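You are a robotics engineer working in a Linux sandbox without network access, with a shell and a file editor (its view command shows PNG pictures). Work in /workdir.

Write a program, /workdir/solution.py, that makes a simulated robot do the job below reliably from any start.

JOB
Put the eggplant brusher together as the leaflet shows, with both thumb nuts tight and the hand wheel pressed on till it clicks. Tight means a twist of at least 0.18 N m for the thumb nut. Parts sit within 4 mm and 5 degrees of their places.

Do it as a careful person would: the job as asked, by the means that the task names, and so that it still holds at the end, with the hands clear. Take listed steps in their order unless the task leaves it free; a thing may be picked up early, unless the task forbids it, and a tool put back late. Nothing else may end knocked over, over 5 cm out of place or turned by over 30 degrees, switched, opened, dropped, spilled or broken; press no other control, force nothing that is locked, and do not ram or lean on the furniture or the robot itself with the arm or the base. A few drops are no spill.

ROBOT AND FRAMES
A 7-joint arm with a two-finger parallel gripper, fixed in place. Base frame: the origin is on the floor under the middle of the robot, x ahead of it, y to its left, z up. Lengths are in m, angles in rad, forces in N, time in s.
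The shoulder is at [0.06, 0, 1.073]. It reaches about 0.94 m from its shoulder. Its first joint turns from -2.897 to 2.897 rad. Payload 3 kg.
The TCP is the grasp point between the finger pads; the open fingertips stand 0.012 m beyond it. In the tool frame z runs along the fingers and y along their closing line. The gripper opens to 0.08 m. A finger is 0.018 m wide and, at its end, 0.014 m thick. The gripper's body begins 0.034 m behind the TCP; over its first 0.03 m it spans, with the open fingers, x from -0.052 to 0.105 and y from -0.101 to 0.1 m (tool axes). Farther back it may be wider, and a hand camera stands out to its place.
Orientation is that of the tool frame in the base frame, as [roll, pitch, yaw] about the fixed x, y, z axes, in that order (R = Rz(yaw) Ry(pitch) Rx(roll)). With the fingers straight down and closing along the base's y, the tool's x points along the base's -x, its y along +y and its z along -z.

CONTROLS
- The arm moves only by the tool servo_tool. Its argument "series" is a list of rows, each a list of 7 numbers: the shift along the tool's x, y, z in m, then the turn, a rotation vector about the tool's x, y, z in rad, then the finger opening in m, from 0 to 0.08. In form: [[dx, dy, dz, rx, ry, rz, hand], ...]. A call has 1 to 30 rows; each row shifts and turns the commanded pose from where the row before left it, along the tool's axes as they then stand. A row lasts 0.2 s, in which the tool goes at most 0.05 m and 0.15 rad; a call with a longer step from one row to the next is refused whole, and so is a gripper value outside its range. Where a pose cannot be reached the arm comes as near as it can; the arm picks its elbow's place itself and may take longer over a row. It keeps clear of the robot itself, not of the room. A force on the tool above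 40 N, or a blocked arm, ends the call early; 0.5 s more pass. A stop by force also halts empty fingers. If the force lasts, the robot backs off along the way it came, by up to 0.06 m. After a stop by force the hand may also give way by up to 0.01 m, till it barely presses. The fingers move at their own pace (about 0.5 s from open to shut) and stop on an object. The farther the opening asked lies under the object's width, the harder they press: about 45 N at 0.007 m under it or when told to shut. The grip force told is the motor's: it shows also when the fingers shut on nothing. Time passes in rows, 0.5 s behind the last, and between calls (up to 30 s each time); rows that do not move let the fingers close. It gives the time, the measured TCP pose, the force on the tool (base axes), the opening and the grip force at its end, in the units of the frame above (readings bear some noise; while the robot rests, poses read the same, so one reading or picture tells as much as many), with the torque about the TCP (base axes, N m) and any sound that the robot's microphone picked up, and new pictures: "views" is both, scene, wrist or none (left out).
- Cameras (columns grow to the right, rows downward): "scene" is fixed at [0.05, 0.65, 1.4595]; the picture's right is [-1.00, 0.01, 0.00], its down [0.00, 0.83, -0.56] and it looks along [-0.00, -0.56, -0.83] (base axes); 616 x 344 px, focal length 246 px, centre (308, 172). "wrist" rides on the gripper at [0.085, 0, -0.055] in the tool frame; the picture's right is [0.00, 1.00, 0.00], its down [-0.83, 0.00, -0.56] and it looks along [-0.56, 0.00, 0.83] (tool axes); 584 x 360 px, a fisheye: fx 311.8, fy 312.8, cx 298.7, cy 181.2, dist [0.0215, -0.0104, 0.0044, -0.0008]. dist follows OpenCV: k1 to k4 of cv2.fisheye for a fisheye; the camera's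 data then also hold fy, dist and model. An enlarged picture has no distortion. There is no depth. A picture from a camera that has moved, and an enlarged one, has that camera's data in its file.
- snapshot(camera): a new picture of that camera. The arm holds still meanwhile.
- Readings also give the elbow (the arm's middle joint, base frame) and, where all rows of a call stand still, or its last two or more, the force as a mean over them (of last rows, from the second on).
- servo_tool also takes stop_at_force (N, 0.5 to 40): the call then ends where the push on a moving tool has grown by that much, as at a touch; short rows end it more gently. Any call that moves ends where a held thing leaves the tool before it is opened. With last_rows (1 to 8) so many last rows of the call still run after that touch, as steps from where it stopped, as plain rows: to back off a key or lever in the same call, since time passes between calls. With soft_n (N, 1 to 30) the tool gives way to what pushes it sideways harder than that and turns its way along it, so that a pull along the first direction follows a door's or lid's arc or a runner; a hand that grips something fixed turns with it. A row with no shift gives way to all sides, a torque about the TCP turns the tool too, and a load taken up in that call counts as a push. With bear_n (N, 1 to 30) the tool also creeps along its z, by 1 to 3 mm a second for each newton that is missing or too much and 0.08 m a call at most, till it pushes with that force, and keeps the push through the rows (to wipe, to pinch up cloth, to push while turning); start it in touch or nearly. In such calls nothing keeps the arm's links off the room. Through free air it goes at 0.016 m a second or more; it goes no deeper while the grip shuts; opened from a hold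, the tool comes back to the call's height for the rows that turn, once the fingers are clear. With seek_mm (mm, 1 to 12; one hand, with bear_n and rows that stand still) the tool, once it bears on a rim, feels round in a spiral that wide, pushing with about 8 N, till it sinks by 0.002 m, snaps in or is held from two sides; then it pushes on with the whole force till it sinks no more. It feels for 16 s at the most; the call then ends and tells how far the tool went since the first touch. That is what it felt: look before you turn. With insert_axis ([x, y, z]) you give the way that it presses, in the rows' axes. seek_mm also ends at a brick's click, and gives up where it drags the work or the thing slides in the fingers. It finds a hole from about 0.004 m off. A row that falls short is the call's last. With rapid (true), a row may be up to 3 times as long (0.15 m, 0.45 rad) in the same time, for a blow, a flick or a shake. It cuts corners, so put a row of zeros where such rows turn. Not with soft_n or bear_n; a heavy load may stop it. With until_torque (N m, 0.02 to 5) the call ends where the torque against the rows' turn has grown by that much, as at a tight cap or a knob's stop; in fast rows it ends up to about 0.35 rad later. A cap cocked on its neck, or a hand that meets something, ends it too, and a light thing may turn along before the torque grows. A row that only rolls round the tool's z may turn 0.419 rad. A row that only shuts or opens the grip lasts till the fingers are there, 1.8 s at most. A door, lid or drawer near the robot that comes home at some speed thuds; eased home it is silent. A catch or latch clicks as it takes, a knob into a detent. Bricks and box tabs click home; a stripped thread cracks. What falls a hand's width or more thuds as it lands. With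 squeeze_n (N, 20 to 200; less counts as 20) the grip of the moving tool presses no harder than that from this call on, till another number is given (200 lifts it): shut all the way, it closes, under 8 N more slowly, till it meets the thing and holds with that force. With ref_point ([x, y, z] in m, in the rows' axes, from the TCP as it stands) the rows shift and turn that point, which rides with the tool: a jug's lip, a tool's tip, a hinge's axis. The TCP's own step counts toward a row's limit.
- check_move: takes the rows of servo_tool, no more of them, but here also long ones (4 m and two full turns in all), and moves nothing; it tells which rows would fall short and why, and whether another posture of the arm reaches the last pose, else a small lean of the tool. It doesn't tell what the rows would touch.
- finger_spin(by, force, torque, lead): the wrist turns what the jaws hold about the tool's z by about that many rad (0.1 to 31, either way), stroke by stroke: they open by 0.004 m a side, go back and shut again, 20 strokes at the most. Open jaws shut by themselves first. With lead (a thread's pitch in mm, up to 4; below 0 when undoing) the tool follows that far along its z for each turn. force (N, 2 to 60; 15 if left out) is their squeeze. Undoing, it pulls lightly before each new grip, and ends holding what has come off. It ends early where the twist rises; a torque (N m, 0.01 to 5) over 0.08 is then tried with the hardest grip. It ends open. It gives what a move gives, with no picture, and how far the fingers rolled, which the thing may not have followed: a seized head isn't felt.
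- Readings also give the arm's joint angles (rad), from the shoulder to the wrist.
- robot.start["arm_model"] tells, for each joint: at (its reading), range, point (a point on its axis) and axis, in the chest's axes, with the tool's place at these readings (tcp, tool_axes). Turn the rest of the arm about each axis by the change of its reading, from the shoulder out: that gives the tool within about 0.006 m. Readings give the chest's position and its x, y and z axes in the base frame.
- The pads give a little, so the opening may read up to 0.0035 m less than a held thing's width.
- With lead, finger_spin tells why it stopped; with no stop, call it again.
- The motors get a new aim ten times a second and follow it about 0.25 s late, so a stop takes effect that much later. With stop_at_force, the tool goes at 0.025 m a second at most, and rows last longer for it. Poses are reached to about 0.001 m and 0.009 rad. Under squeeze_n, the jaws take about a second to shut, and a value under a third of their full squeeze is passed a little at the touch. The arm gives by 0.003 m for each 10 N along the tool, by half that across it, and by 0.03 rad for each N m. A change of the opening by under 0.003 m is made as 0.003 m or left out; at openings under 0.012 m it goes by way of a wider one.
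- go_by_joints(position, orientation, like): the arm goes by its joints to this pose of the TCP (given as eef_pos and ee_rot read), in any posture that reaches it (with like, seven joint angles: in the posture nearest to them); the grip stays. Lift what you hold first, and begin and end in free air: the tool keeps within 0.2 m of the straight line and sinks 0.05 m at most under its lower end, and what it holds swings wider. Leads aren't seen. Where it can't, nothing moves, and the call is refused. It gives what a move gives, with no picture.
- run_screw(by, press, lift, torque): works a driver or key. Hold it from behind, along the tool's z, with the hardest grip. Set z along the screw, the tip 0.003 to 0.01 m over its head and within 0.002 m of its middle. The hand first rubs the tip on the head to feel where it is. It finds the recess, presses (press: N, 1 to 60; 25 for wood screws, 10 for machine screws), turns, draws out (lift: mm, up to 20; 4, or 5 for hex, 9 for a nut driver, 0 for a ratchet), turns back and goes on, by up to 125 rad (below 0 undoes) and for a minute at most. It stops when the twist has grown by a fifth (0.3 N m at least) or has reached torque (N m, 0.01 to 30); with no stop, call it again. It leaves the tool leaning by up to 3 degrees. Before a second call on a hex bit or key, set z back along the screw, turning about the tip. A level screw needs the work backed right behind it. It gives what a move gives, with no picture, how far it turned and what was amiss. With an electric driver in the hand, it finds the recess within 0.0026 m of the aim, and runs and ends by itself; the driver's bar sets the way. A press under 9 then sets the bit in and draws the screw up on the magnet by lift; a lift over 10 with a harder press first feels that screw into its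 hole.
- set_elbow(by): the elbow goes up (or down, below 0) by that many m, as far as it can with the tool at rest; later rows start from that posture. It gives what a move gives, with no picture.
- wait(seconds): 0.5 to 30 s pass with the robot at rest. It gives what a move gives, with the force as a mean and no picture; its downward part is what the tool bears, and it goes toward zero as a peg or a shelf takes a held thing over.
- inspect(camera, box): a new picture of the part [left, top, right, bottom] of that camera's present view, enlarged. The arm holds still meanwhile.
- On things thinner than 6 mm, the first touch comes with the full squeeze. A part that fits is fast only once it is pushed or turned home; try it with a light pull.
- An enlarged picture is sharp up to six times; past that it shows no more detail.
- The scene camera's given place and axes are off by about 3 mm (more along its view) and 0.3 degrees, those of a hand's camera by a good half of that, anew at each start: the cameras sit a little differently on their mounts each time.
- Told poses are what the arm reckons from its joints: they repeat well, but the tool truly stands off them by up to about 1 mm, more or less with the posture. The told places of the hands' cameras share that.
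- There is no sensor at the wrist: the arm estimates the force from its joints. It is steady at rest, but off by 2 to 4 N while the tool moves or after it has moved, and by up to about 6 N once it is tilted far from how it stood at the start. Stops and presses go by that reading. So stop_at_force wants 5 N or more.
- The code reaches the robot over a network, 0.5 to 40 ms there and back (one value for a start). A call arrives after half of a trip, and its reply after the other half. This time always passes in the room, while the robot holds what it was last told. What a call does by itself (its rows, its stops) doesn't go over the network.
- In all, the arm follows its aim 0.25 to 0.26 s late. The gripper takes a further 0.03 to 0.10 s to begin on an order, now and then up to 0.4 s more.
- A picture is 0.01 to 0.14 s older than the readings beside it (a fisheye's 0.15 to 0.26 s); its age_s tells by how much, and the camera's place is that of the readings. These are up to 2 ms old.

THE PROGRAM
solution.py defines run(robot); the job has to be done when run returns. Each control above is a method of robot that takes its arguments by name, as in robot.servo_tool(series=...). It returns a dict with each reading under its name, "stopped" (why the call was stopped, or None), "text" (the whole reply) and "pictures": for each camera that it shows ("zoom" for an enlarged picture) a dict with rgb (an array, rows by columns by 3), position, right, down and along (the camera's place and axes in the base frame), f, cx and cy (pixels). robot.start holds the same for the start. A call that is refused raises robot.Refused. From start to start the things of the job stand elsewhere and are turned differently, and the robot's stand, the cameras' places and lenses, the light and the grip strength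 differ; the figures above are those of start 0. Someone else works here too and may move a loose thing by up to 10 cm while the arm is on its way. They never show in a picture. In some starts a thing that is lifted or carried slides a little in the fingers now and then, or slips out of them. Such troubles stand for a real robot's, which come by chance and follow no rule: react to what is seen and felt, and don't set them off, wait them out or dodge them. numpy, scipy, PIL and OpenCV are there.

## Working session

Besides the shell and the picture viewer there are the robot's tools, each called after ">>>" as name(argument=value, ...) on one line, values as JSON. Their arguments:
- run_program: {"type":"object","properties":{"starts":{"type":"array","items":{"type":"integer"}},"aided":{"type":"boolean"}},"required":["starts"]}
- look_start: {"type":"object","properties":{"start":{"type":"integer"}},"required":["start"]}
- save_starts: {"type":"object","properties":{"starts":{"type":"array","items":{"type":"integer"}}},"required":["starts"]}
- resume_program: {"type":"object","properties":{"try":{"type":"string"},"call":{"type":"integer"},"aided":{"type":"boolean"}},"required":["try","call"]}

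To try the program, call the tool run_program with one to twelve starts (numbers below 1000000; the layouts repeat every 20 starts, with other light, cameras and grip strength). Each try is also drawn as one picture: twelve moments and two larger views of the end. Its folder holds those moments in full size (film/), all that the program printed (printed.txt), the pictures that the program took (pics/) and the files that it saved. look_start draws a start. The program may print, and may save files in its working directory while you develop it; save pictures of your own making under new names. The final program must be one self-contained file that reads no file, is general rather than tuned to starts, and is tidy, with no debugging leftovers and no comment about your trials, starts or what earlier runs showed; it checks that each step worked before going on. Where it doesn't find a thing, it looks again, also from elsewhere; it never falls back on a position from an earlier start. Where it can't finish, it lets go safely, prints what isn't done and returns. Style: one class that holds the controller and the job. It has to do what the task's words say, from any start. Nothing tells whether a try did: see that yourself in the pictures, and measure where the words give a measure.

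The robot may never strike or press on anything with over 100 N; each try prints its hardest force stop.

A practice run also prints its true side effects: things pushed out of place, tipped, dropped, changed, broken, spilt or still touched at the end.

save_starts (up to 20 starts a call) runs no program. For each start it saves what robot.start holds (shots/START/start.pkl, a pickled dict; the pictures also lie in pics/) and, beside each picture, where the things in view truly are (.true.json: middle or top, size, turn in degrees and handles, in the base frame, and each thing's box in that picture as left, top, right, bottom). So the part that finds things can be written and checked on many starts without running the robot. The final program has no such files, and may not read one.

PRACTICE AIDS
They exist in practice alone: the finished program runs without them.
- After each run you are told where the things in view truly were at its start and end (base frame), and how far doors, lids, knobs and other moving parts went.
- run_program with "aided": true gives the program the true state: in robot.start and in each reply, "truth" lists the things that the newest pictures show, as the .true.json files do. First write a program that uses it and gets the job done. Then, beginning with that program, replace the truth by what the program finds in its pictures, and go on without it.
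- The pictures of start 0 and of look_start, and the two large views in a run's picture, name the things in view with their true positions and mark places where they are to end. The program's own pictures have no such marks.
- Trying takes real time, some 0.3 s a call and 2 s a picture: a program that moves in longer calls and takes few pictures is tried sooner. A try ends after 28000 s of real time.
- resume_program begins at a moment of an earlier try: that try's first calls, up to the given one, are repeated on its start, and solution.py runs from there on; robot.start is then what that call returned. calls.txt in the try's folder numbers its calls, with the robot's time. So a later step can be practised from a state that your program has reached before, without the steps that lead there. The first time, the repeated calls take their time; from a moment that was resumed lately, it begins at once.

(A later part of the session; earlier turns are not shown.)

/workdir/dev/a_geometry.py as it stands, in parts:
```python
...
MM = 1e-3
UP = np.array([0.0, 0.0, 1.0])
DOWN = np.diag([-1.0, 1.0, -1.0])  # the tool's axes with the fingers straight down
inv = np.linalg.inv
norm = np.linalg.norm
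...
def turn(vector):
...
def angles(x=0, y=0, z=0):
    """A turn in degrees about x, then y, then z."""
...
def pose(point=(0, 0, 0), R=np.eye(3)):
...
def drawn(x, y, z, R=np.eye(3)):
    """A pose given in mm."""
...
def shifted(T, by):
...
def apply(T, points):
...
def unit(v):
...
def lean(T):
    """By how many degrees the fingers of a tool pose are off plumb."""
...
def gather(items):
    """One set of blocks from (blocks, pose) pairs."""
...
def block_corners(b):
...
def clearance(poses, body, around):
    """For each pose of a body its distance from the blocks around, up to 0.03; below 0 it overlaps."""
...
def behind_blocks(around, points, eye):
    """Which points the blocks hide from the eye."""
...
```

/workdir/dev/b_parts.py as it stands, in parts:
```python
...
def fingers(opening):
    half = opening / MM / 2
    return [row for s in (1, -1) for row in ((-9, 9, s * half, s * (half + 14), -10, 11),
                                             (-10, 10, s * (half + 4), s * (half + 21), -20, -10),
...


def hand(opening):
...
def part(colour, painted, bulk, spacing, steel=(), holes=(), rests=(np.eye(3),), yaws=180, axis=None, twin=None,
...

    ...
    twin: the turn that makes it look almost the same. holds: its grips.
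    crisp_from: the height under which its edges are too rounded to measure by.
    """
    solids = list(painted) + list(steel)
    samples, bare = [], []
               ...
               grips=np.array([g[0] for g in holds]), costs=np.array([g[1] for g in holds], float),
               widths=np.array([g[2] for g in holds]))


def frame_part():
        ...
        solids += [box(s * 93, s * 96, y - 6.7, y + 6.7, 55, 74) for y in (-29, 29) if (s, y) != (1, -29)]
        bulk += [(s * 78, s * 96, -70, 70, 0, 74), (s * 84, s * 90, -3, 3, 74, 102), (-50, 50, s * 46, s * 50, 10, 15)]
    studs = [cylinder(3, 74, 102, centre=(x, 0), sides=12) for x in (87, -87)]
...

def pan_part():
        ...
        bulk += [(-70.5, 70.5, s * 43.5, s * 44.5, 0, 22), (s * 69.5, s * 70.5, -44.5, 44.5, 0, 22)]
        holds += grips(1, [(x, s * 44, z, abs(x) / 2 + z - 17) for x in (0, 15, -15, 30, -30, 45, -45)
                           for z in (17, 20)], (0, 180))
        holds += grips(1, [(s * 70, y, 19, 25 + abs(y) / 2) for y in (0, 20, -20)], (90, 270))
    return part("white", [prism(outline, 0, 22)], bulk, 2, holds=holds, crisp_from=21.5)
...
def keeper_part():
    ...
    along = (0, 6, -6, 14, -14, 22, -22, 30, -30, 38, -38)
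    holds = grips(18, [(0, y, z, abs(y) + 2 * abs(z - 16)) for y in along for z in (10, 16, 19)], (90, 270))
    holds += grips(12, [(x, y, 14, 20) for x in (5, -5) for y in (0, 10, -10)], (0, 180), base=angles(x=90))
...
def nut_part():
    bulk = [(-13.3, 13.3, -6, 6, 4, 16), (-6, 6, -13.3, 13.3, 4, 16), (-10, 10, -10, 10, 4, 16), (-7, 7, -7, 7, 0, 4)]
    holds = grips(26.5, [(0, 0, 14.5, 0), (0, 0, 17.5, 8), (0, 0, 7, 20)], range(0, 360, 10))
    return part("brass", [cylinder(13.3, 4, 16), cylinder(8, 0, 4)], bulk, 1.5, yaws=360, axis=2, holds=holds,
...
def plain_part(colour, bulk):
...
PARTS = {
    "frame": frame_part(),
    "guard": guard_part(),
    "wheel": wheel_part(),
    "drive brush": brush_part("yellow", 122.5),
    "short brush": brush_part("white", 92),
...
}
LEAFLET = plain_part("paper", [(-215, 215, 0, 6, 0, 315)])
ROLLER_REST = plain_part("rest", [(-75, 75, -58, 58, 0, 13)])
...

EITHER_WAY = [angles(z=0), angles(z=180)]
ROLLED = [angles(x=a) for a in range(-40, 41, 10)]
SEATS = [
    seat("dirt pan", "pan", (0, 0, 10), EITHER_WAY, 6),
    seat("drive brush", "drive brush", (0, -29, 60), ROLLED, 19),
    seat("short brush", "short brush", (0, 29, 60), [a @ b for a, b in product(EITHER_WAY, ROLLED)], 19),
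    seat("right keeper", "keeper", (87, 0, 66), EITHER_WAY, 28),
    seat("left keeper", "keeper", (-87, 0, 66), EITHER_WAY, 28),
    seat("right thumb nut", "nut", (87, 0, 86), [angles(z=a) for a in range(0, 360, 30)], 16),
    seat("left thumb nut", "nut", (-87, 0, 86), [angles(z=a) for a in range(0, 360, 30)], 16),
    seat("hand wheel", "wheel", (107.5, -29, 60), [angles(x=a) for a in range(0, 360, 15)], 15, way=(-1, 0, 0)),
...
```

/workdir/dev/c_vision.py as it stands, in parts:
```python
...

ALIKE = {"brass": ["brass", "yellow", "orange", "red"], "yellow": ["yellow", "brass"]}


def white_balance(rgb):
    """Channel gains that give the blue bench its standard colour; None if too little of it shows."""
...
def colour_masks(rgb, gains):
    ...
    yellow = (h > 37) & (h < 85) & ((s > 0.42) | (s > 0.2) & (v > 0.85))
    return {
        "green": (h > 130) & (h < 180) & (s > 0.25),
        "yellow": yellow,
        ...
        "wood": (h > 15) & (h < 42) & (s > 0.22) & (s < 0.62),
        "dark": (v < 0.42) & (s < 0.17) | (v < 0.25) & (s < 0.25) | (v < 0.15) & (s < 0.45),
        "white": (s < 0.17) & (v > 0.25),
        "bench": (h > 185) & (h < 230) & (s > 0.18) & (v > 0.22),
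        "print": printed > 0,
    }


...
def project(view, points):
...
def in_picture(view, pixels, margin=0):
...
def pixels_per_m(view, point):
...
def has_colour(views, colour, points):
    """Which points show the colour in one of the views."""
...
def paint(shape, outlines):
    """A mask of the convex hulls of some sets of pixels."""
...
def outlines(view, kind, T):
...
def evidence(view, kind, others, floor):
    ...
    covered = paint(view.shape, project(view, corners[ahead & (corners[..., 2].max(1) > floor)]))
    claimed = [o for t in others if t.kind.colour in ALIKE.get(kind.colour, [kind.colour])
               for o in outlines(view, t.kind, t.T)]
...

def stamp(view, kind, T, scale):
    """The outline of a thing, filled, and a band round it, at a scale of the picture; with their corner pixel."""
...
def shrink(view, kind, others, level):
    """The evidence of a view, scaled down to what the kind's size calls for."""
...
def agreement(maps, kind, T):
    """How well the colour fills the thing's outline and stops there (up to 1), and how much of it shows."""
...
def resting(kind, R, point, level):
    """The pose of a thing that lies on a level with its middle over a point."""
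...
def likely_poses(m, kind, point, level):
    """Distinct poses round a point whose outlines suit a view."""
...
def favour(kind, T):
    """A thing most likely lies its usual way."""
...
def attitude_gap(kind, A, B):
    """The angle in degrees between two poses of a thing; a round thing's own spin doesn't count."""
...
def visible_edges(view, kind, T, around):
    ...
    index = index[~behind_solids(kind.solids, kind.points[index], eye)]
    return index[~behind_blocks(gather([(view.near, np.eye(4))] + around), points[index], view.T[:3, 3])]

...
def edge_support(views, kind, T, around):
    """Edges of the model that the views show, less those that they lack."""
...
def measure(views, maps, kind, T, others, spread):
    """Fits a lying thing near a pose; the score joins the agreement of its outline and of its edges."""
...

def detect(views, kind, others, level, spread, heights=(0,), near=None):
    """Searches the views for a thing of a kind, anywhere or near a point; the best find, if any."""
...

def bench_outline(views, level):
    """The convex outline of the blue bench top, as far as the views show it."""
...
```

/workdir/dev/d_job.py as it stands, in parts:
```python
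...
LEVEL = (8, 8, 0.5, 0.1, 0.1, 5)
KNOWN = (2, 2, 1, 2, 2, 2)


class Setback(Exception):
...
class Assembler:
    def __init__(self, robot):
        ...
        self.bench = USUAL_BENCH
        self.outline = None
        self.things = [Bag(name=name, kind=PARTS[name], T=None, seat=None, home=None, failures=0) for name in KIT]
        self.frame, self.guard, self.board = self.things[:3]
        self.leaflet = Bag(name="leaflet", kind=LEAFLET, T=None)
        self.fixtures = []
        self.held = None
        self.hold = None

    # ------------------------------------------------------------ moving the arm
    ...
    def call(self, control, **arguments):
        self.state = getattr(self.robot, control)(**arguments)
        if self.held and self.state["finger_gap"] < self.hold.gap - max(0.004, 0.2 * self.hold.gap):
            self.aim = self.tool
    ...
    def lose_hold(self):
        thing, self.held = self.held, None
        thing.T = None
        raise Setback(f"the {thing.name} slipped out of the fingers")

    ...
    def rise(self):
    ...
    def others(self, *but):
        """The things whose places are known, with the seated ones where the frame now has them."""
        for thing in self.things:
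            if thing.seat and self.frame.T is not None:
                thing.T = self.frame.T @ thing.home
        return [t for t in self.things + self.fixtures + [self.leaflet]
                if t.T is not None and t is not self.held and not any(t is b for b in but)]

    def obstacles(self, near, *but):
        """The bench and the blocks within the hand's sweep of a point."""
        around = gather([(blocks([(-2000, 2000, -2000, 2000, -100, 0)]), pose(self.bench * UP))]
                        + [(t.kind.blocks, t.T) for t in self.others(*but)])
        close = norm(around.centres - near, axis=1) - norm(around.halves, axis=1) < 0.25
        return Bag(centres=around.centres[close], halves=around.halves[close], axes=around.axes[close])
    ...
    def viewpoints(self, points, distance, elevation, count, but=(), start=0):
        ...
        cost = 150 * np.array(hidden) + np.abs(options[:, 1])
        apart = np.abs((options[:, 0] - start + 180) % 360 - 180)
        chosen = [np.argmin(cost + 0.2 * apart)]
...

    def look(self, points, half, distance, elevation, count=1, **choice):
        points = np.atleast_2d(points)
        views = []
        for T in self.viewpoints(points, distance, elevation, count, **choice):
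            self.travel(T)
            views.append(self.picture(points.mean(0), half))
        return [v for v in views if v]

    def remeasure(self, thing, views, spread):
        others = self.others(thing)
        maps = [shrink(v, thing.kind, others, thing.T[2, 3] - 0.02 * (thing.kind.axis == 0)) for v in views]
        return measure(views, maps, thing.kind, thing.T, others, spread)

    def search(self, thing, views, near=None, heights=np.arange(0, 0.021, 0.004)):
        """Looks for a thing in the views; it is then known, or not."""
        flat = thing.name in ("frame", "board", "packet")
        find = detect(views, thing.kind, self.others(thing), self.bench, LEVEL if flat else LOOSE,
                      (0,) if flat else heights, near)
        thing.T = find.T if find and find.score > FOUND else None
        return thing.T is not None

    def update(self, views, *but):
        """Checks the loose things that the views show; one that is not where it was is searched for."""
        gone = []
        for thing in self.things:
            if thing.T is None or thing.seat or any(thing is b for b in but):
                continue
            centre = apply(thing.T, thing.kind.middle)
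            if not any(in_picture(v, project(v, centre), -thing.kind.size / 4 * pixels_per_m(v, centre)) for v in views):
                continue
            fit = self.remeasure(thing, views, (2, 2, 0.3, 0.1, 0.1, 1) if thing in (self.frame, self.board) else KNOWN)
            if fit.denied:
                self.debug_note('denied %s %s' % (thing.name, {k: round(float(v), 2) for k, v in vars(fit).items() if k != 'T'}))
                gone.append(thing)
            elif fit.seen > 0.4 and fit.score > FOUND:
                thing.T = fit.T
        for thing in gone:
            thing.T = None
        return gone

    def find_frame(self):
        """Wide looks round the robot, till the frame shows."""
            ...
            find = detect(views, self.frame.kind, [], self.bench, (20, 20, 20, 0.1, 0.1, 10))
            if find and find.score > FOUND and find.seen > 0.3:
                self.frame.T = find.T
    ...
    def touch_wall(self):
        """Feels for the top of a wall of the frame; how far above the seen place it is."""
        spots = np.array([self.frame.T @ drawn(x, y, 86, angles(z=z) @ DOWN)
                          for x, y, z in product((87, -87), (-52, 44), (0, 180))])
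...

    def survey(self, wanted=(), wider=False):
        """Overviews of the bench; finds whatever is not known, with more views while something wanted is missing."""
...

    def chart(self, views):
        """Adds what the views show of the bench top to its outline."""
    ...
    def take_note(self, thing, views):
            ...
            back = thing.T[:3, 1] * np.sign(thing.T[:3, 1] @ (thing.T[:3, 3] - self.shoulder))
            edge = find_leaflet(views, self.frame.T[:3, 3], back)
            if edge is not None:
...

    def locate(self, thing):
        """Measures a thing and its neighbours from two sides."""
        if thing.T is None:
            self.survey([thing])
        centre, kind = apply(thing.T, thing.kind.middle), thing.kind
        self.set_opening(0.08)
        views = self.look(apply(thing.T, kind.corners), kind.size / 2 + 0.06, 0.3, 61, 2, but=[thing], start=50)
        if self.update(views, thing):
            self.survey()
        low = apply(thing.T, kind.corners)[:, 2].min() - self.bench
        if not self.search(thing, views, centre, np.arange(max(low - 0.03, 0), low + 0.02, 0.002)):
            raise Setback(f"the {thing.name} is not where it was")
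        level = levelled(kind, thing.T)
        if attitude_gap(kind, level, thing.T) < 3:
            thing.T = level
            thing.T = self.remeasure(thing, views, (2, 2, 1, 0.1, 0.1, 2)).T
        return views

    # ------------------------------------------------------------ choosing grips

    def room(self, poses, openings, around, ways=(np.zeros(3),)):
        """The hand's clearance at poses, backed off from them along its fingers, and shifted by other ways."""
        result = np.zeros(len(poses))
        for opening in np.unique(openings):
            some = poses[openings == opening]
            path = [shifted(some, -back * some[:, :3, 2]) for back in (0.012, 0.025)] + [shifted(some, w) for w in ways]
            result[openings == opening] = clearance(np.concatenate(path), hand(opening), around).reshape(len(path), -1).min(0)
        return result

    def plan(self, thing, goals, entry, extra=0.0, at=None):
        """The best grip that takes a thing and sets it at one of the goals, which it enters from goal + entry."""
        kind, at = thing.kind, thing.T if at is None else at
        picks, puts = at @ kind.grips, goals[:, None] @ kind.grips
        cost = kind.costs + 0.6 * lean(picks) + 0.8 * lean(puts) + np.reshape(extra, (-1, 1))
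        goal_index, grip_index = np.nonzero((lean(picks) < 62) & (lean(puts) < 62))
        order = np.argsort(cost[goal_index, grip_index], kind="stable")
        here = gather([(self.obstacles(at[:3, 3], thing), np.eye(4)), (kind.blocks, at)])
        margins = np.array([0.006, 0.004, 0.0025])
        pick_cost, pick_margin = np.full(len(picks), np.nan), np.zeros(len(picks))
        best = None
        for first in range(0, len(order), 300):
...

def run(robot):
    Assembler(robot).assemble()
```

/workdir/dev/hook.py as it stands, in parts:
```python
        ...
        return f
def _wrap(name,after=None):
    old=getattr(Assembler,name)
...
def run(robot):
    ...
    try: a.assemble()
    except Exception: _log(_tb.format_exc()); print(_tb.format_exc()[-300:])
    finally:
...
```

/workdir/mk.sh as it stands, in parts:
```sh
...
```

```bash
cd /workdir && cat > dev/ed.py <<'E'
V='/workdir/dev/c_vision.py'; P='/workdir/dev/b_parts.py'; J='/workdir/dev/d_job.py'; G='/workdir/dev/a_geometry.py'; H='/workdir/dev/hook.py'
def sub(f,a,b):
    s=open(f).read(); assert s.count(a)==1,(f,s.count(a),a); open(f,'w').write(s.replace(a,b))
def between(f,a,b,new):
    """replace from the start of a up to (not including) b"""
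    s=open(f).read(); assert s.count(a)==1,(f,s.count(a),a); i=s.index(a); j=s.index(b,i+1) if b else len(s); open(f,'w').write(s[:i]+new+s[j:])
E
python3 - <<'E'
exec(open('/workdir/dev/ed.py').read())
# ---- vision
between(V,'ALIKE = {','def white_balance','')
sub(V,'''    return {
        "green"''','''    dark = (v < 0.7) & (s < 0.12) | (v < 0.42) & (s < 0.17) | (v < 0.25) & (s < 0.25) | (v < 0.15) & (s < 0.45)
    return {
        "green"''')
sub(V,'''(v < 0.42) & (s < 0.17) | (v < 0.25) & (s < 0.25) | (v < 0.15) & (s < 0.45),
        "white"''','''cv2.morphologyEx(np.uint8(dark), cv2.MORPH_OPEN, np.ones((5, 5), np.uint8)) > 0,
        "white"''')
sub(V,'''        "print": printed > 0,
''','''        "print": printed > 0,
        "any": v >= 0,
''')
between(V,'    claimed = [o for t in others','def stamp','''    own = view.masks[kind.colour] & ~paint(view.shape, project(view, block_corners(view.near)))
    for colour in {t.kind.colour for t in others}:
        own &= ~(view.masks[colour] & paint(view.shape, [o for t in others if t.kind.colour == colour
                                                         for o in outlines(view, t.kind, t.T)]))
    for carried, _ in kind.load:
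        covered |= view.masks[carried.colour]
    return own, ~own & ~covered


''')
sub(V,'''    return index[~behind_blocks(gather([(view.near, np.eye(4))] + around), points[index], view.T[:3, 3])]''',
'''    screens = gather([(view.near, np.eye(4))] + around + [(carried.blocks, T @ at) for carried, at in kind.load])
    return index[~behind_blocks(screens, points[index], view.T[:3, 3])]''')
between(V,'def detect(','def bench_outline','''def has_room(kind, T, others):
    """Whether a thing can be at a pose without cutting into another; holders are drawn too coarsely to tell."""
    solid = [(t.kind.blocks, t.T) for t in others if t.kind.colour not in ("wood", "any")]
    return not solid or clearance(T[None], kind.blocks, gather(solid))[0] > -0.005 or kind is PARTS["board"]


def detect(views, kind, others, level, spread, heights=(0,), near=None):
    """Searches the views for a thing of a kind, anywhere or near a point; the best find, if any."""
    def promise(T):
        filled, seen = agreement(maps, kind, T)
        return filled + favour(kind, T) + 0.1 * min(seen, 1.5)

    maps = [shrink(v, kind, others, level) for v in views]
    patches = sorted((p for m in maps for p in colour_patches(m, kind, level)), key=lambda p: -p[0])
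    tried, starts = [], []
    for _, m, point in patches:
        if near is not None and norm((point - near)[:2]) > 0.03 + kind.size / 2:
            continue
        if len(tried) == 6 or sum(norm(point - p) < kind.size / 2 for p in tried) > 1:
            continue
        tried.append(point)
        for T in likely_poses(m, kind, point, level):
            u, v = np.clip(project(m.view, apply(T, kind.middle)), 0, np.array(m.view.shape[::-1]) - 1).astype(int)
            if m.view.field[v, u]:
                ray = m.view.T[:3, 3] - apply(T, kind.middle)
                starts.append(max(((promise(S) - 0.5 * abs(h), S) for h in heights
                                   for S in [shifted(T, ray * h / ray[2])]), key=lambda s: s[0]))
    starts.sort(key=lambda s: -s[0])
    finds = [measure(views, maps, kind, T, others, spread)
             for value, T in starts[:6] if value > max(starts[0][0] - 0.2, 0.15)]
    finds = [f for f in finds if f.seen > 0.3 and has_room(kind, f.T, others)]
    if not finds:
        return None
    best = max(finds, key=lambda f: f.score + 0.1 * min(f.seen, 1.5))
    if kind.twin is not None:
        around = [(t.kind.blocks, t.T) for t in others]
        if edge_support(views, kind, best.T @ kind.twin, around) > edge_support(views, kind, best.T, around):
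            best = measure(views, maps, kind, best.T @ kind.twin, others, spread)
    return best


''')
# ---- parts
sub(P,'(-9, 9, s * half, s * (half + 14), -10, 11)','(-9, 9, s * half, s * (half + 14), -10, 12)')
sub(P,'''               widths=np.array([g[2] for g in holds]))''','''               widths=np.array([g[2] for g in holds]), load=[])''')
sub(P,'''under which its edges are too rounded to measure by.
''','''under which its edges are too rounded to measure by.
    Its load is the (kind, pose) of each part that has been seated on it.
''')
sub(P,'''(-50, 50, s * 46, s * 50, 10, 15)]''','''(-50, 50, s * 46, s * 50, 10, 14)]''')
sub(P,'''grips(1, [(x, s * 44, z, abs(x) / 2 + z - 17) for x in (0, 15, -15, 30, -30, 45, -45)
                           for z in (17, 20)], (0, 180))
        holds += grips(1, [''','''grips(3, [(x, s * 44, z, abs(x) / 2 + 3 * (z - 17)) for x in (0, 15, -15, 30, -30, 45, -45)
                           for z in (17, 20)], (0, 180))
        holds += grips(3, [''')
sub(P,'''[(0, y, z, abs(y) + 2 * abs(z - 16)) for y in along for z in (10, 16, 19)]''','''[(0, y, z, abs(y) + 2 * abs(z - 20.5)) for y in along for z in (10, 16, 20.5)]''')
sub(P,'''[(0, 0, 14.5, 0), (0, 0, 17.5, 8), (0, 0, 7, 20)]''','''[(0, 0, 16, 0), (0, 0, 19, 8), (0, 0, 7, 20)]''')
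between(P,'LEAFLET = plain_part','EITHER_WAY','''LEAFLET = plain_part("any", [(-215, 215, 0, 6, 0, 315)])
ROLLER_REST = plain_part("wood", [(-75, 75, -58, 58, 0, 13)])


def seat(name, kind, point, turns, depth, way=(0, 0, -1), slant=MOST_LEAN):
    """A place on the frame: the poses that a part may take there, the way and depth by which it goes in,
    and by how many degrees the fingers may slant there."""
    return Bag(name=name, kind=PARTS[kind], poses=np.array([drawn(*point, R) for R in turns]),
               depth=depth * MM, way=np.array(way, float), slant=slant)


''')
sub(P,'''angles(z=a) for a in range(0, 360, 30)], 16),
    seat("left thumb nut", "nut", (-87, 0, 86), [angles(z=a) for a in range(0, 360, 30)], 16),''','''angles(z=a) for a in range(0, 360, 30)], 16, slant=4),
    seat("left thumb nut", "nut", (-87, 0, 86), [angles(z=a) for a in range(0, 360, 30)], 16, slant=4),''')
sub(G,'''inv = np.linalg.inv''','''MOST_LEAN = 62  # degrees by which the fingers may be off plumb
inv = np.linalg.inv''')
# ---- job
sub(J,'''        self.fixtures = []
''','''        self.fixtures = []
        self.overview = []
        self.tries = 0
''')
sub(J,'max(0.004, 0.2 * self.hold.gap)','min(0.004, 0.6 * self.hold.gap)')
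sub(J,'''        thing.T = None
        raise Setback(f"the {thing.name} slipped''','''        thing.T, thing.dropped = None, True
        raise Setback(f"the {thing.name} slipped''')
sub(J,'home=None, failures=0)','home=None, dropped=False)')
sub(J,'''        for thing in self.things:
            if thing.seat and self.frame.T is not None:
                thing.T = self.frame.T @ thing.home
        return [t for t in self.things + self.fixtures + [self.leaflet]
                if t.T is not None and t is not self.held and not any(t is b for b in but)]
''','''        for thing in self.things:
            if thing.seat:
                thing.T = None if self.frame.T is None else self.frame.T @ thing.home
        return [t for t in self.things + self.fixtures + [self.leaflet]
                if t.T is not None and t is not self.held and not any(t is b for b in but)]

    def beside(self, thing):
        """The other things, without those that the thing carries."""
        return self.others(thing, *(t for t in self.things if t.seat and thing is self.frame))
''')
sub(J,'''within the hand's sweep of a point."""''','''within the hand's sweep of some points."""''')
sub(J,'''norm(around.centres - near, axis=1) - norm''','''norm(around.centres[:, None] - np.atleast_2d(near), axis=2).min(1) - norm''')
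sub(J,'''        apart = np.abs((options[:, 0] - start + 180) % 360 - 180)''','''        apart = np.abs((options[:, 0] - start - 75 * self.tries + 180) % 360 - 180)''')
between(J,'    def look(self','    def find_frame','''    def look(self, points, half, distance, elevation, count=1, **choice):
        points = np.atleast_2d(points)
        views = []
        for T in self.viewpoints(points, distance, elevation, count, **choice):
            self.travel(T)
            views.append(self.picture(points.mean(0), half))
        return [v for v in views if v]

    def remeasure(self, thing, views, spread):
        others = self.beside(thing)
        maps = [shrink(v, thing.kind, others, apply(thing.T, thing.kind.corners)[:, 2].min()) for v in views]
        return measure(views, maps, thing.kind, thing.T, others, spread)

    def search(self, thing, views, heights, near=None):
        """Looks for a thing in the views, at some heights over the bench; it is then known, or not."""
        flat = thing.name in ("frame", "board", "packet")
        find = detect(views, thing.kind, self.beside(thing), self.bench + (0 if flat else heights[0]),
                      LEVEL if flat else LOOSE, (0,) if flat else heights - heights[0], near)
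        thing.T = find.T if find and find.score > FOUND else None
        return thing.T is not None

    def update(self, views, *but):
        """Checks the loose things that the views show; tells whether one is not where it was."""
        gone = []
        for thing in self.things:
            if thing.T is None or thing.seat or any(thing is b for b in but):
                continue
            centre = apply(thing.T, thing.kind.middle)
            if not any(in_picture(v, project(v, centre), -thing.kind.size / 4 * pixels_per_m(v, centre)) for v in views):
                continue
            fit = self.remeasure(thing, views, STANDING if thing.name in ("frame", "board") else KNOWN)
            if fit.denied:
                gone.append(thing)
            elif fit.seen > 0.4 and fit.score > FOUND:
                thing.T = fit.T
        for thing in gone:
            thing.T = None
        return bool(gone)

''')
sub(J,'''KNOWN = (2, 2, 1, 2, 2, 2)
''','''KNOWN = (2, 2, 1, 2, 2, 2)
STANDING = (2, 2, 0.1, 0.05, 0.05, 1)
''')
sub(J,'''            if find and find.score > FOUND and find.seen > 0.3:''','''            if find and find.score > FOUND:''')
sub(J,'drawn(x, y, 86, angles','drawn(x, y, 87, angles')
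between(J,'    def survey(','    def chart','''    def survey(self, wanted=()):
        """Overviews of the bench; finds whatever is not known, with more views while something wanted is missing."""
        self.set_opening(0.08)
        out = unit((self.centre - self.shoulder) * (1, 1, 0))
        rounds = [[(-0.08, -0.2, 0), (-0.08, 0, 0), (-0.08, 0.22, 0)],
                  [(-0.05, -0.12, 90), (-0.05, 0.14, -90)],
                  [(-0.22, -0.3, 0), (-0.22, 0.35, 0), (0.05, -0.38, 0), (0.05, 0.42, 0)]]
        views = []
        for stops in rounds:
            for ahead, left, side in stops:
                views += self.look(self.centre + ahead * out + left * np.cross(UP, out), 0.25, 0.5, 74, start=side)
            self.chart(views)
            self.update(views)
            for thing in self.things:
                if thing.T is None and not thing.seat:
                    if self.search(thing, views, np.arange(0, 0.1 if thing.dropped else 0.021, 0.004)):
                        self.take_note(thing, views)
            self.overview = views
            if all(t.T is not None for t in [self.frame, *wanted]):
                return
        raise Setback("not found: " + ", ".join(t.name for t in [self.frame, *wanted] if t.T is None))

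''')
sub(J,'''        self.outline = None
''','''        self.centre = None
        self.outline = None
''')
sub(J,'''find_leaflet(views, self.frame.T[:3, 3], back)''','''find_leaflet(views, self.centre, back)''')
between(J,'    def locate(',None,'''    def locate(self, thing):
        """Measures a thing and its neighbours from two sides."""
        centre, kind = apply(thing.T, thing.kind.middle), thing.kind
        low = apply(thing.T, kind.corners)[:, 2].min() - self.bench
        self.set_opening(0.08)
        views = self.look(apply(thing.T, kind.corners), kind.size / 2 + 0.06, 0.3, 61, 2, but=[thing], start=50)
        moved = self.update(views, thing)
        if not self.search(thing, views, np.arange(max(low - 0.02, 0), max(low, 0) + 0.02, 0.002), centre):
            raise Setback(f"the {thing.name} is not where it was")
        level = levelled(kind, thing.T)
        if attitude_gap(kind, level, thing.T) < 3:
            thing.T = level
            thing.T = self.remeasure(thing, views, (2, 2, 1, 0.1, 0.1, 2)).T
        if moved:
            T = thing.T
            self.survey([thing])
            if norm(thing.T[:3, 3] - T[:3, 3]) > 0.005:
                raise Setback(f"the {thing.name} has been moved")
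            thing.T = T

    # ------------------------------------------------------------ choosing grips

    def room(self, poses, openings, around, ways=(np.zeros(3),)):
        """The hand's clearance at poses, backed off from them along its fingers, and shifted by other ways."""
        result = np.zeros(len(poses))
        for opening in np.unique(openings):
            some = poses[openings == opening]
            path = [shifted(some, -back * some[:, :3, 2]) for back in (0.012, 0.025)] + [shifted(some, w) for w in ways]
            result[openings == opening] = clearance(np.concatenate(path), hand(opening), around).reshape(len(path), -1).min(0)
        return result

    def pick_costs(self, thing, picks, widths):
        """What it costs to take a thing with the tool at each pose, and how far to open beyond its width."""
        here = gather([(self.obstacles(thing.T[:3, 3], thing), np.eye(4)), (thing.kind.blocks, thing.T)])
        margins = np.array([0.012, 0.008, 0.005])
        costs = np.array([crowding(self.room(picks, widths + m, here), 0.0007) for m in margins])
        cost = costs.min(0)
        fine = np.flatnonzero(np.isfinite(cost))
        if len(fine):
            cost[fine[~self.reaches(picks[fine], self.raised(picks[fine]))]] = np.inf
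        return cost, margins[costs.argmin(0)]

    def put_costs(self, thing, puts, widths, entry):
        """What it costs to set a thing down with the tool at each pose, and how far to open beyond its width."""
        there = self.obstacles(puts[:, :3, 3], thing)
        margins = np.array([0.008, 0.0036])
        costs = np.array([crowding(self.room(puts, widths + m, there, (0 * entry, entry)), -0.0008) for m in margins])
        costs = costs / 2 + [[0], [3]]
        cost = costs.min(0)
        fine = np.flatnonzero(np.isfinite(cost))
        if len(fine):
            cost[fine[~self.reaches(puts[fine], shifted(puts[fine], entry), self.raised(puts[fine]))]] = np.inf
        return cost, margins[costs.argmin(0)]

    def plan(self, thing, goals, extra, entry, slant=MOST_LEAN):
        """The best grip and goal for a thing, which enters its goal from goal + entry; a held thing keeps its grip."""
        kind = thing.kind
        if thing is self.held:
            grips, widths, cost = inv(self.hold.T)[None], np.array([self.hold.width]), np.zeros(1)
            pick_cost = np.zeros(1)
        else:
            upright = lean(thing.T @ kind.grips) < MOST_LEAN
            grips, widths = kind.grips[upright], kind.widths[upright]
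            cost = kind.costs[upright] + 0.6 * lean(thing.T @ grips)
            pick_cost = np.full(len(grips), np.nan)
        margins = np.zeros(len(grips))
        slants = np.degrees(np.arccos(np.clip(-goals[:, 2, :3] @ grips[:, :3, 2].T, -1, 1)))
        cost = cost + 0.8 * slants + extra[:, None]
        pairs = np.argwhere(slants < slant)[np.argsort(cost[slants < slant], kind="stable")]
        best = Bag(cost=np.inf)
        while len(pairs) and cost[tuple(pairs[0])] < best.cost:
            (g, i), pairs = pairs[:300].T, pairs[300:]
            new = np.unique(i[np.isnan(pick_cost[i])])
            if len(new):
                pick_cost[new], margins[new] = self.pick_costs(thing, thing.T @ grips[new], widths[new])
                pairs = pairs[~np.isinf(pick_cost[pairs[:, 1]])]
            total = cost[g, i] + pick_cost[i]
            g, i, total = (v[total < best.cost] for v in (g, i, total))
            if len(g):
                put_cost, release = self.put_costs(thing, goals[g] @ grips[i], widths[i], entry)
                k = np.argmin(total + put_cost)
                if total[k] + put_cost[k] < best.cost:
                    best = Bag(cost=total[k] + put_cost[k], goal=goals[g[k]], index=g[k], grip=grips[i[k]],
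                               width=widths[i[k]], margin=margins[i[k]], release=release[k])
        return best if np.isfinite(best.cost) else None

    def plan_seat(self, thing, seat):
        goals = self.frame.T @ seat.poses
        entry = self.frame.T[:3, :3] @ seat.way * -(seat.depth + 0.008)
        return self.plan(thing, goals, 6 * (1 - goals[:, 2, 2]), entry, seat.slant + 4 * (thing is self.held))

    def free_spots(self, thing):
        """A few places on the bare bench, clear of other things and within easy reach."""
        radius = thing.kind.size / 2
        x, y = np.meshgrid(*[np.arange(-0.4, 0.41, 0.02)] * 2)
        points = self.centre + np.c_[x.ravel(), y.ravel(), 0 * x.ravel()]
        points = points[self.on_bench(points, radius + 0.02)]
        around = gather([(t.kind.blocks, t.T) for t in self.others(thing)])
        local = np.einsum("nmi,mij->nmj", points[:, None] - around.centres, around.axes)
        gaps = norm(np.maximum(np.abs(local) - around.halves, 0), axis=2) - radius
        tall = block_corners(around)[..., 2].max(1) > self.bench + 0.05
        ring = np.array([angles(z=a)[:, 0] * r for a in range(0, 360, 45) for r in (radius / 2, radius + 0.01)])
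        bare = has_colour(self.overview, "bench", points[:, None] + ring).mean(1)
        merit = (np.minimum(gaps.min(1), 0.03) + 0.5 * np.minimum(gaps[:, tall].min(1), 0.1) + 0.1 * bare
                 - 0.4 * np.maximum(np.abs(norm((points - self.shoulder)[:, :2], axis=1) - 0.54) - 0.1, 0))
        merit[gaps.min(1) < 0.005] = -np.inf
        spots = []
        while len(spots) < 3 and np.isfinite(merit).any():
            spots.append(points[np.argmax(merit)])
            merit[norm(points - spots[-1], axis=1) < 0.05] = -np.inf
        return spots

    def plan_aside(self, thing, seat):
        """A move to a free spot that leaves the thing lying its usual way, or else a quarter turn nearer to that."""
        kind = thing.kind
        ways = kind.rests[:1 if thing.T[2, :3] @ kind.rests[0][2] > 0.8 and thing is not self.held else 2]
        choices = list(product(enumerate(self.free_spots(thing)), enumerate(ways), range(0, 360, 30), seat.poses))
        if not choices:
            return None
        goals = np.array([resting(kind, angles(z=yaw) @ R @ T[:3, :3], spot, self.bench)
                          for (_, spot), (_, R), yaw, T in choices])
        return self.plan(thing, goals, np.array([8.0 * i + 150 * j for (i, _), (j, _), _, _ in choices]), 0.02 * UP)

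    def plan_drag(self, thing):
        """Where to bear on a thing with the shut fingers, and which way to slide it into the open."""
        kind = thing.kind
        centre = apply(thing.T, kind.middle)
        around = self.obstacles(centre, thing)
        lifted = shifted(thing.T, 0.0025 * UP)
        least = min(clearance(lifted[None], kind.blocks, around)[0], 0.001) - 0.0007
        picks = thing.T @ kind.grips
        good = np.argsort(kind.costs + lean(picks))[:40]
        options = []
        for length, heading in product((0.015, 0.03, 0.05, 0.07), range(0, 360, 20)):
            way = length * angles(z=heading)[:, 0]
            path = np.array([shifted(lifted, share * way) for share in (0.1, 0.25, 0.5, 0.75, 1, 1.1)])
            if self.on_bench(centre + way, kind.size / 2 + 0.005) and clearance(path, kind.blocks, around).min() > least:
                room = self.room(shifted(picks[good], way), kind.widths[good] + 0.008, around).max()
                options.append((min(room, 0.008) - 0.05 * length, way))
        top = np.r_[centre[:2], centre[2] + kind.height / 2]
        touches = np.array([pose(top, angles(z=heading) @ angles(x=x, y=y) @ DOWN) @ drawn(-9 * np.sign(y), 0, -13)
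                            for x, y in ((0, 0), (0, 12), (0, -12), (0, 25), (0, -25)) for heading in range(0, 360, 10)])
        for _, way in sorted(options, key=lambda o: -o[0])[:12]:
            room = self.room(touches, np.zeros(len(touches)), around, (0 * way, way / 2, way))
            cost = crowding(room, 0.001) + lean(touches) - 500 * np.minimum(room, 0.015)
            cost[~self.reaches(touches, shifted(touches, way), self.raised(touches))] = np.inf
            if np.isfinite(cost).any():
                return touches[np.argmin(cost)], way
        raise Setback(f"there is no way to take hold of the {thing.name}")

    # ------------------------------------------------------------ handling parts

    def pick(self, thing, plan):
        """Looks once more from just above, grips the thing and lifts it."""
        self.set_opening(plan.width + plan.margin)
        self.travel(shifted(backed(thing.T @ plan.grip), 0.04 * UP))
        thing.T = self.still_there(thing)
        grasp = thing.T @ plan.grip
        self.creep(backed(grasp))
        self.creep(grasp)
        self.still_there(thing)
        self.set_opening(0)
        gap = self.state["finger_gap"]
        if not max(plan.width - 0.0045, 0.0007) < gap < plan.width + 0.003:
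            self.set_opening(plan.width + plan.margin)
            raise Setback(f"the fingers missed the {thing.name}")
        miss = apply(inv(self.tool), grasp[:3, 3]) * (1, 0, 1)
        self.held, self.hold = thing, Bag(T=shifted(inv(plan.grip), miss), gap=gap, width=plan.width)
        if not self.glide(shifted(self.aim, 0.03 * UP), step=0.005, stop_at_force=15):
            self.let_go(plan.margin)
            raise Setback(f"the {thing.name} does not come free")
        self.rise()
        self.check_hold()

    def still_there(self, thing):
        view = self.picture(apply(thing.T, thing.kind.middle), thing.kind.size / 2 + 0.02)
        fit = self.remeasure(thing, [view], (1, 1, 0.3, 0.2, 0.2, 0.7))
        if fit.denied or norm(fit.T[:3, 3] - thing.T[:3, 3]) > 0.003:
            raise Setback(f"the {thing.name} has been moved")
        return fit.T

    def check_hold(self):
        """Sees how the held thing sits in the fingers now; the pan may sag, being held by one wall."""
        thing, kind = self.held, self.held.kind
        view = self.picture(apply(self.tool @ self.hold.T, kind.middle), kind.size / 2 + 0.015)
        tool, around = self.tool, [(t.kind.blocks, t.T) for t in self.others()]
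        sag = 5 * (thing.name == "pan")
        firm = fit_edges([view], kind, tool @ self.hold.T, tool, (0.3, 0.3, 0.3, 0.4, 0.5, 0.4), around, (1.5, 1, 0.6))
        slid = max((fit_edges([view], kind, tool @ pose(R=angles(x=tip, y=swing)) @ self.hold.T, tool,
                              (4, 0.5, 4, 1 + sag, 8, 1), around)
                    for tip, swing in product({0, sag, -sag}, (0, 8, -8))), key=lambda fit: fit[1])
        self.hold.T = inv(tool) @ (slid if slid[1] > firm[1] + 0.1 else firm)[0]

    def sight_frame(self, point, half):
        """Measures the frame from where the hand now is, past what it holds."""
        view = self.picture(point, half)
        view.near = gather([(view.near, np.eye(4)), (self.held.kind.blocks, self.tool @ self.hold.T)])
        fit = self.remeasure(self.frame, [view], STANDING)
        if fit.quality < 0.35:
            self.frame.T = None
            raise Setback("the frame is not where it was")
        self.frame.T = fit.T

    def let_go(self, margin):
        self.held.T, self.held = self.tool @ self.hold.T, None
        self.set_opening(self.hold.width + margin)
        self.move(backed(self.aim), step=0.005)
        self.rise()

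    def set_down(self, plan):
        """Lowers the held thing onto the bench."""
        self.travel(shifted(plan.goal @ inv(self.hold.T), 0.05 * UP))
        self.check_hold()
        put = plan.goal @ inv(self.hold.T)
        self.creep(shifted(put, 0.008 * UP))
        self.glide(shifted(put, -0.003 * UP), step=0.002, stop_at_force=6)
        self.let_go(plan.release)

    def drag(self, thing):
        touch, way = self.plan_drag(thing)
        self.set_opening(0)
        self.travel(shifted(touch, 0.06 * UP))
        self.still_there(thing)
        self.creep(shifted(touch, 0.006 * UP))
        self.glide(shifted(touch, -0.004 * UP), step=0.001, stop_at_force=5)
        self.glide(shifted(self.aim, way), step=0.003, bear_n=5)
        thing.T = shifted(thing.T, 0.9 * way)
        self.move(backed(self.aim), step=0.005)
        self.rise()

    def insert(self, seat, home):
        """Brings the held thing over its seat and feeds it in; how far it stays short."""
        def tool_at(out):
            return self.frame.T @ shifted(home, -out * seat.way) @ inv(self.hold.T)

        start = seat.depth + 0.008
        self.travel(self.raised(tool_at(start)))
        self.sight_frame(apply(self.frame.T, (0, 0, 0.05)), 0.15)
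        self.move(shifted(tool_at(start), 0.05 * UP))
        self.sight_frame(apply(self.frame.T, home[:3, 3] * (0.7, 0.5, 0) + 0.06 * UP), 0.11)
        self.check_hold()
        self.creep(tool_at(start))
        self.check_hold()
        self.creep(tool_at(start - 0.004))
        self.glide(tool_at(-0.003), step=0.002, stop_at_force=7)
        return self.shortfall(seat, home)

    def shortfall(self, seat, home):
        return (home[:3, 3] - (inv(self.frame.T) @ self.tool @ self.hold.T)[:3, 3]) @ seat.way

    def tighten(self, seat, home):
        thing, self.held = self.held, None
        for i in range(6):
            self.call("finger_spin", by=31, lead=1.0, torque=0.3)
            print('z %.1f gap %.1f tq %s' % ((inv(self.frame.T) @ self.tool)[2, 3] * 1000, self.state['finger_gap'] * 1000, self.state['ft_torque']))
            if self.state['stopped']:
                break
        self.aim = self.tool
        self.held = thing

    def press_on(self, seat, home):
        way = self.frame.T[:3, :3] @ seat.way
        for i in range(2):
            self.glide(shifted(self.aim, 0.001 * way))
            self.call("wait", seconds=0.5)
            print('x %.1f f %.1f' % ((inv(self.frame.T) @ self.tool @ self.hold.T)[0, 3] * 1000, -way @ self.state['force']))

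    def confirm(self, thing, seat, home):
        """Looks at a part that has been put in; if it sits in its place, it belongs to the frame from now on."""
        kind = thing.kind
        thing.T = self.frame.T @ home
        self.set_opening(0.08)
        views = self.look(apply(thing.T, kind.corners), kind.size / 2 + 0.06, 0.3, 61, 2, but=[thing], start=50)
        frame = self.remeasure(self.frame, views, STANDING)
        if not frame.denied:
            self.frame.T = frame.T
        thing.T = goal = self.frame.T @ home
        fit = self.remeasure(thing, views, (3, 3, 3, 3, 3, 3))
        thing.T, thing.dropped = fit.T, True
        if fit.score < FOUND - 0.1 or norm(apply(fit.T, kind.middle) - apply(goal, kind.middle)) > 0.003 \\
                or attitude_gap(kind, fit.T, goal) > 4:
            raise Setback(f"the {seat.name} does not sit in its place")
        thing.seat, thing.home = seat, inv(self.frame.T) @ fit.T
        self.frame.kind.load.append((kind, thing.home))

    # ------------------------------------------------------------ the job

    def set_up(self):
        wide = self.find_frame()
        self.calibrate()
        self.centre = self.frame.T[:3, 3]
        self.chart(wide)
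        self.survey([t for t in self.things if t.name != "packet"])

    def take(self, seat):
        """Takes a part for a seat; one that can't be taken so as to go in is first moved into the open."""
        loose = [t for t in self.things if t.kind is seat.kind and not t.seat]
        if self.frame.T is None or any(t.T is None for t in loose):
            self.survey(loose)
        thing = loose[0]
        if len(loose) > 1:
            thing = min(loose, key=lambda t: getattr(self.plan_seat(t, seat), "cost", 1000) - 2000 * t.dropped)
        for _ in range(6):
            self.locate(thing)
            plan = self.plan_seat(thing, seat)
            if plan:
                return self.pick(thing, plan)
            plan = self.plan_aside(thing, seat)
            if plan:
                self.pick(thing, plan)
                self.set_down(plan)
            else:
                self.drag(thing)
        raise Setback(f"the {thing.name} can't be brought to lie so that it can be taken")

    def fit_part(self, seat):
        if not self.held:
            self.take(seat)
        thing = self.held
        plan = self.plan_seat(thing, seat)
        if not plan:
            raise Setback(f"the {thing.name} does not sit well in the fingers")
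        home = seat.poses[plan.index]
        self.insert(seat, home)
        if thing.name == "nut":
            self.tighten(seat, home)
        elif thing.name == "wheel":
            self.press_on(seat, home)
        self.let_go(plan.release)
        self.confirm(thing, seat, home)

    def recover(self):
        """Gets the hand back into free air."""
        self.aim = self.tool
        if not self.held and self.raised(self.aim)[2, 3] > self.aim[2, 3] + 0.05:
            self.glide(backed(self.aim), step=0.005)
        self.rise()

    def persist(self, step, *arguments):
        """Tries a step again and again; tells whether it worked."""
        for self.tries in range(4):
            try:
                if self.tries:
                    self.recover()
                step(*arguments)
                return True
            except (Setback, self.robot.Refused) as setback:
                print(setback)
        return False

    def assemble(self):
        if self.persist(self.set_up):
            for seat in SEATS:
                if not self.persist(self.fit_part, seat):
                    break


def backed(T):
    """A tool pose drawn back along the fingers."""
    return shifted(T, -0.025 * T[:3, 2])


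def levelled(kind, T):
    """The pose turned about the thing's middle into the nearest of the ways in which it lies flat."""
    if kind.axis is None:
        up = max(np.r_[T[:3, :3].T, -T[:3, :3].T], key=lambda v: v[2])
    else:
        axis = T[:3, kind.axis]
        up = axis * np.sign(axis[2]) if abs(axis[2]) > 0.7 else unit(UP - axis * axis[2])
    R = turn(unit(np.cross(up, UP)) * np.arccos(min(up[2], 1))) @ T[:3, :3]
    return pose(apply(T, kind.middle) - R @ kind.middle, R)


def crowding(room, least):
    """The cost of passing things this closely."""
    return np.where(room > least, np.maximum(0.004 - room, 0) * 8000, np.inf)


def run(robot):
    Assembler(robot).assemble()
''')
sub(J,'''        self.frame, self.guard, self.board = self.things[:3]
''','''        self.frame, self.guard, self.board = self.things[:3]
        self.frame.kind = frame_part()
''')
# ---- hook
between(H,'def _wrap(name','def run(robot)','''_LAST=[]
def print(*a): _log('  P:',*a)
def _wrap(name,after=None,before=None,quiet=False):
    old=getattr(Assembler,name)
    def new(self,*a,**k):
        t=_time.process_time(); n=self.robot.n; b=before(self,*a) if before else None
        if not quiet and name not in('plan_seat','plan_aside','plan_drag'): _LAST[:]=[]
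        try: r=old(self,*a,**k)
        except Setback as e:
            _log('%s #%d-%d SETBACK %s'%(name,n,self.robot.n,e))
            if after and name in('locate','survey','confirm','still_there'): after(self,None,b,*a)
            raise
        x=after(self,r,b,*a) if after else ''
        if x is not None: _log(('  ' if quiet else '')+'%s #%d-%d %.1fs'%(name,n,self.robot.n,_time.process_time()-t),x)
        return r
    setattr(Assembler,name,new)
def _drawall(s,t,tag):
    for v in _LAST: _draw(v,[(x.kind,x.T,(255,0,255) if x is t or t is None else (255,255,0)) for x in s.others() if x.name not in('leaflet','roller rest') and (t is None or x is t or not x.seat)],tag)
def _after_locate(s,r,b,t):
    _drawall(s,t,'loc '+t.name)
    return '%s tilt %.1f z %.1f %s d%d'%(t.name,np.degrees(np.arccos(min(t.T[2,2],1))),(t.T[2,3]-s.bench)*1000,_err(t),_N[0]) if t.T is not None else ''
def _after_survey(s,r,b,*a):
    _drawall(s,None,'survey')
    return ' '.join('%s:%s'%(t.name[:3],'?' if t.T is None else '%.0f'%norm(np.array(_err(t)[5:-1].split() or [0],float))) for t in s.things if not t.seat)+' d%d'%_N[0]
def _after_plan(s,p,b,t,*a):
    if t is s.held and p: return None
    return t.name+(' none' if not p else ' cost %.0f lean %.0f/%.0f at %s margin %.1f/%.1f'%(p.cost,lean(t.T@p.grip),lean(p.goal@p.grip),np.round(p.grip[:3,3]*1000),p.margin*1000,p.release*1000))
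_FITS=[]
_oldfit=fit_edges
def fit_edges(*a,**k):
    r=_oldfit(*a,**k); _FITS.append(r); del _FITS[:-12]; return r
def _after_hold(s,r,b):
    P=s.tool; n=9 if s.held.name=='pan' else 3; firm=_FITS[-n-1]; loose=max(_FITS[-n:],key=lambda f:f[1]); T=P@b
    _draw(_LAST[-1],[(s.held.kind,T,(0,255,0)),(s.held.kind,P@s.hold.T,(255,0,255))],'hold '+s.held.name)
    return 'gap %.1f loose %s q%.2f firm %s q%.2f d%d'%(s.state['finger_gap']*1000,_fmt(inv(P)@loose[0]@inv(T)@P),loose[1],_fmt(inv(P)@firm[0]@inv(T)@P),firm[1],_N[0])
_FIT=[None]
def _after_rem(s,fit,b,t,views,spread):
    _FIT[0]=fit
    if fit.denied: return 'DENIED %s f%.2f q%.2f seen %.2f'%(t.name,fit.filled,fit.quality,fit.seen)
def _fs(): f=_FIT[0]; return 'q%.2f f%.2f seen %.2f d%d'%(f.quality,f.filled,f.seen,_N[0])
def _after_frame(s,r,b,*a):
    _draw(_LAST[-1],[(s.frame.kind,s.frame.T,(255,0,255))],'frame'); return _fmt(inv(b)@s.frame.T)+_fs()
def _after_there(s,r,b,t):
    _draw(_LAST[-1],[(t.kind,_FIT[0].T,(255,0,255))],'there'); return _fmt(inv(t.T)@_FIT[0].T)+_fs()
def _after_confirm(s,r,b,t,seat,home):
    _drawall(s,t,'confirm '+t.name); x='%s %s %s'%(seat.name,_fmt(inv(s.frame.T@home)@_FIT[0].T),_fs())
    if not t.seat: _log('   '+x)
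    return x
for _n,_f in dict(find_frame=None,calibrate=lambda s,r,b:'bench %.4f mount %s %s'%(s.bench,_fmt(s.mount),_err(s.frame)),survey=_after_survey,locate=_after_locate,plan_seat=_after_plan,plan_aside=_after_plan,plan_drag=lambda s,r,b,t:'way %s lean %.0f'%(np.round(r[1]*1000),lean(r[0])),pick=None,insert=lambda s,r,b,*a:'short %.1f force %s'%(r*1000,s.state['force']),set_down=None,drag=None,tighten=None,press_on=None,confirm=_after_confirm,recover=None).items():
    if hasattr(Assembler,_n): _wrap(_n,_f)
_wrap('check_hold',_after_hold,lambda s:s.hold.T,True); _wrap('sight_frame',_after_frame,lambda s,*a:s.frame.T,True); _wrap('still_there',_after_there,None,True); _wrap('remeasure',_after_rem,None,True)
_oldpic=Assembler.picture
def _pic(s,*a):
    v=_oldpic(s,*a)
    if v:
        _LAST.append(v)
        if KEEP: _VIEWS.append(dict(n=s.robot.n,T=v.T,told=v.told,f=v.f,centre=v.centre,rgb=v.rgb,near=v.near,tool=s.tool,gains=s.gains,held=s.held and (s.held.name,s.hold.T),things=[(t.name,t.T) for t in s.others()],load=[t.name for t in s.things if t.seat],outline=s.outline,bench=s.bench,truth=dict(_TRUTH)))
    return v
Assembler.picture=_pic
''')
sub(H,"print(_tb.format_exc()[-300:])","__import__('builtins').print(_tb.format_exc()[-200:])")
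E
./mk.sh
cat > dev/lg.sh <<'E'
#!/bin/sh
# lg.sh run [extra grep -v pattern]
for d in /workdir/runs/$1*; do echo "== $d"; grep -v "^  still_there #[0-9-]* [0-9]\|^  sight_frame #[0-9-]* [0-9]\|^find_frame\|^pick #[0-9-]* [0-9]\|^recover${2:+\\|$2}" $d/log.txt | sed 's/ [0-9.]*s / /; s/  */ /g' | cut -c1-${3:-240}; done
E
chmod +x dev/lg.sh
```

```text
(no output)
```

>>> run_program(starts=[0], aided=true)

```text
start 0: the program crashed; ended at 3 s after 3 calls; force stops 0; side effects: none; picture: runs/020_start0/film.png
truly, at the start (base frame, m): brusher frame middle [0.619, 0.464, 0.791], turned -39.0 degrees; dirt pan middle [0.76, 0.333, 0.751], turned -47.0 degrees; drive brush middle [0.412, 0.652, 0.769], turned -38.0 degrees; short brush middle [0.456, 0.597, 0.769], turned -38.0 degrees; bearing keeper middle [0.379, 0.475, 0.75], turned -150.0 degrees; bearing keeper middle [0.446, 0.394, 0.758], turned 15.0 degrees; splash guard middle [0.579, 0.31, 0.79], turned -48.0 degrees; thumb nut middle [0.477, 0.246, 0.748], turned 149.0 degrees; thumb nut middle [0.543, 0.3, 0.756], turned -164.0 degrees; hand wheel middle [0.625, 0.207, 0.775], turned -138.0 degrees; fittings board middle [0.541, 0.306, 0.752], turned -48.0 degrees
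truly, at the end (base frame, m): brusher frame middle [0.619, 0.464, 0.791], turned -39.0 degrees; dirt pan middle [0.76, 0.333, 0.751], turned -47.0 degrees; drive brush middle [0.412, 0.652, 0.769], turned -38.0 degrees; short brush middle [0.456, 0.597, 0.769], turned -38.0 degrees; bearing keeper middle [0.379, 0.475, 0.75], turned -150.0 degrees; bearing keeper middle [0.446, 0.394, 0.758], turned 15.0 degrees; splash guard middle [0.579, 0.31, 0.79], turned -48.0 degrees; thumb nut middle [0.477, 0.246, 0.748], turned 149.0 degrees; thumb nut middle [0.543, 0.3, 0.756], turned -164.0 degrees; hand wheel middle [0.625, 0.207, 0.775], turned -138.0 degrees
Traceback (most recent call last):
  File "solution.py", line 1547, in run
    try: a.assemble()
         ~~~~~~~~~~^^
  File "solution.py", line 1424, in assemble
    if self.persist(self.set_up):
       ~~~~~~~~~~~~^^^^^^^^^^^^^
  File "solution.py", line 1417, in persist
    step(*arguments)
    ~~~~^^^^^^^^^^^^
  File "solution.py", line 1361, in set_up
    wide = self.find_frame()
  File "solution.py", line 1499, in new
    if x is not None: _log(('  ' if quiet else '')+'%s #%d-%d %.1fs'%(name,n,self.robot.n,_time.process_time()-t),x)
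                      ~~~~^^^^^^^^^^^^^^^^^^^^^^^^^^^^^^^^^^^^^^^^^^^^^^^^^^^^^^^^^^^^^^^^^^^^^^^^^^^^^^^^^^^^^^^^^^
  File "solution.py", line 1458, in _log
    def _log(*a): print(*a,file=_LOG,flush=True)
                  ~~~~~^^^^^^^^^^^^^^^^^^^^^^^^^
TypeError: print() got an unexpected keyword argument 'file'

During handling of the above exception, another exception occurred:

Traceback (most recent call last):
  File "solution.py", line 1548, in run
    except Exception: _log(_tb.format_exc()); __import__('builtins').print(_tb.format_exc()[-200:])
                      ~~~~^^^^^^^^^^^^^^^^^^
  File "solution.py", line 1458, in _log
    def _log(*a): print(*a,file=_LOG,flush=True)
                  ~~~~~^^^^^^^^^^^^^^^^^^^^^^^^^
TypeError: print() got an unexpected keyword argument 'file'

During handling of the above exception, another exception occurred:

Traceback (most recent call last):
  File "solution.py", line 1550, in run
    _log('calls',a.robot.n,'cpu %.0f'%(_time.process_time()-_T0))
    ~~~~^^^^^^^^^^^^^^^^^^^^^^^^^^^^^^^^^^^^^^^^^^^^^^^^^^^^^^^^^
  File "solution.py", line 1458, in _log
    def _log(*a): print(*a,file=_LOG,flush=True)
                  ~~~~~^^^^^^^^^^^^^^^^^^^^^^^^^
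TypeError: print() got an unexpected keyword argument 'file'
```

```bash
cd /workdir && dev/lg.sh 020 "check_hold" 400 | head -100
```

```text
== /workdir/runs/020_start0
```

```bash
cd /workdir && sed -i 's/^def _log(\*a): print(\*a,file=_LOG,flush=True)/def _log(*a): _LOG.write(" ".join(map(str,a))+"\\n"); _LOG.flush()/' dev/hook.py && ./mk.sh
```

```text
(no output)
```

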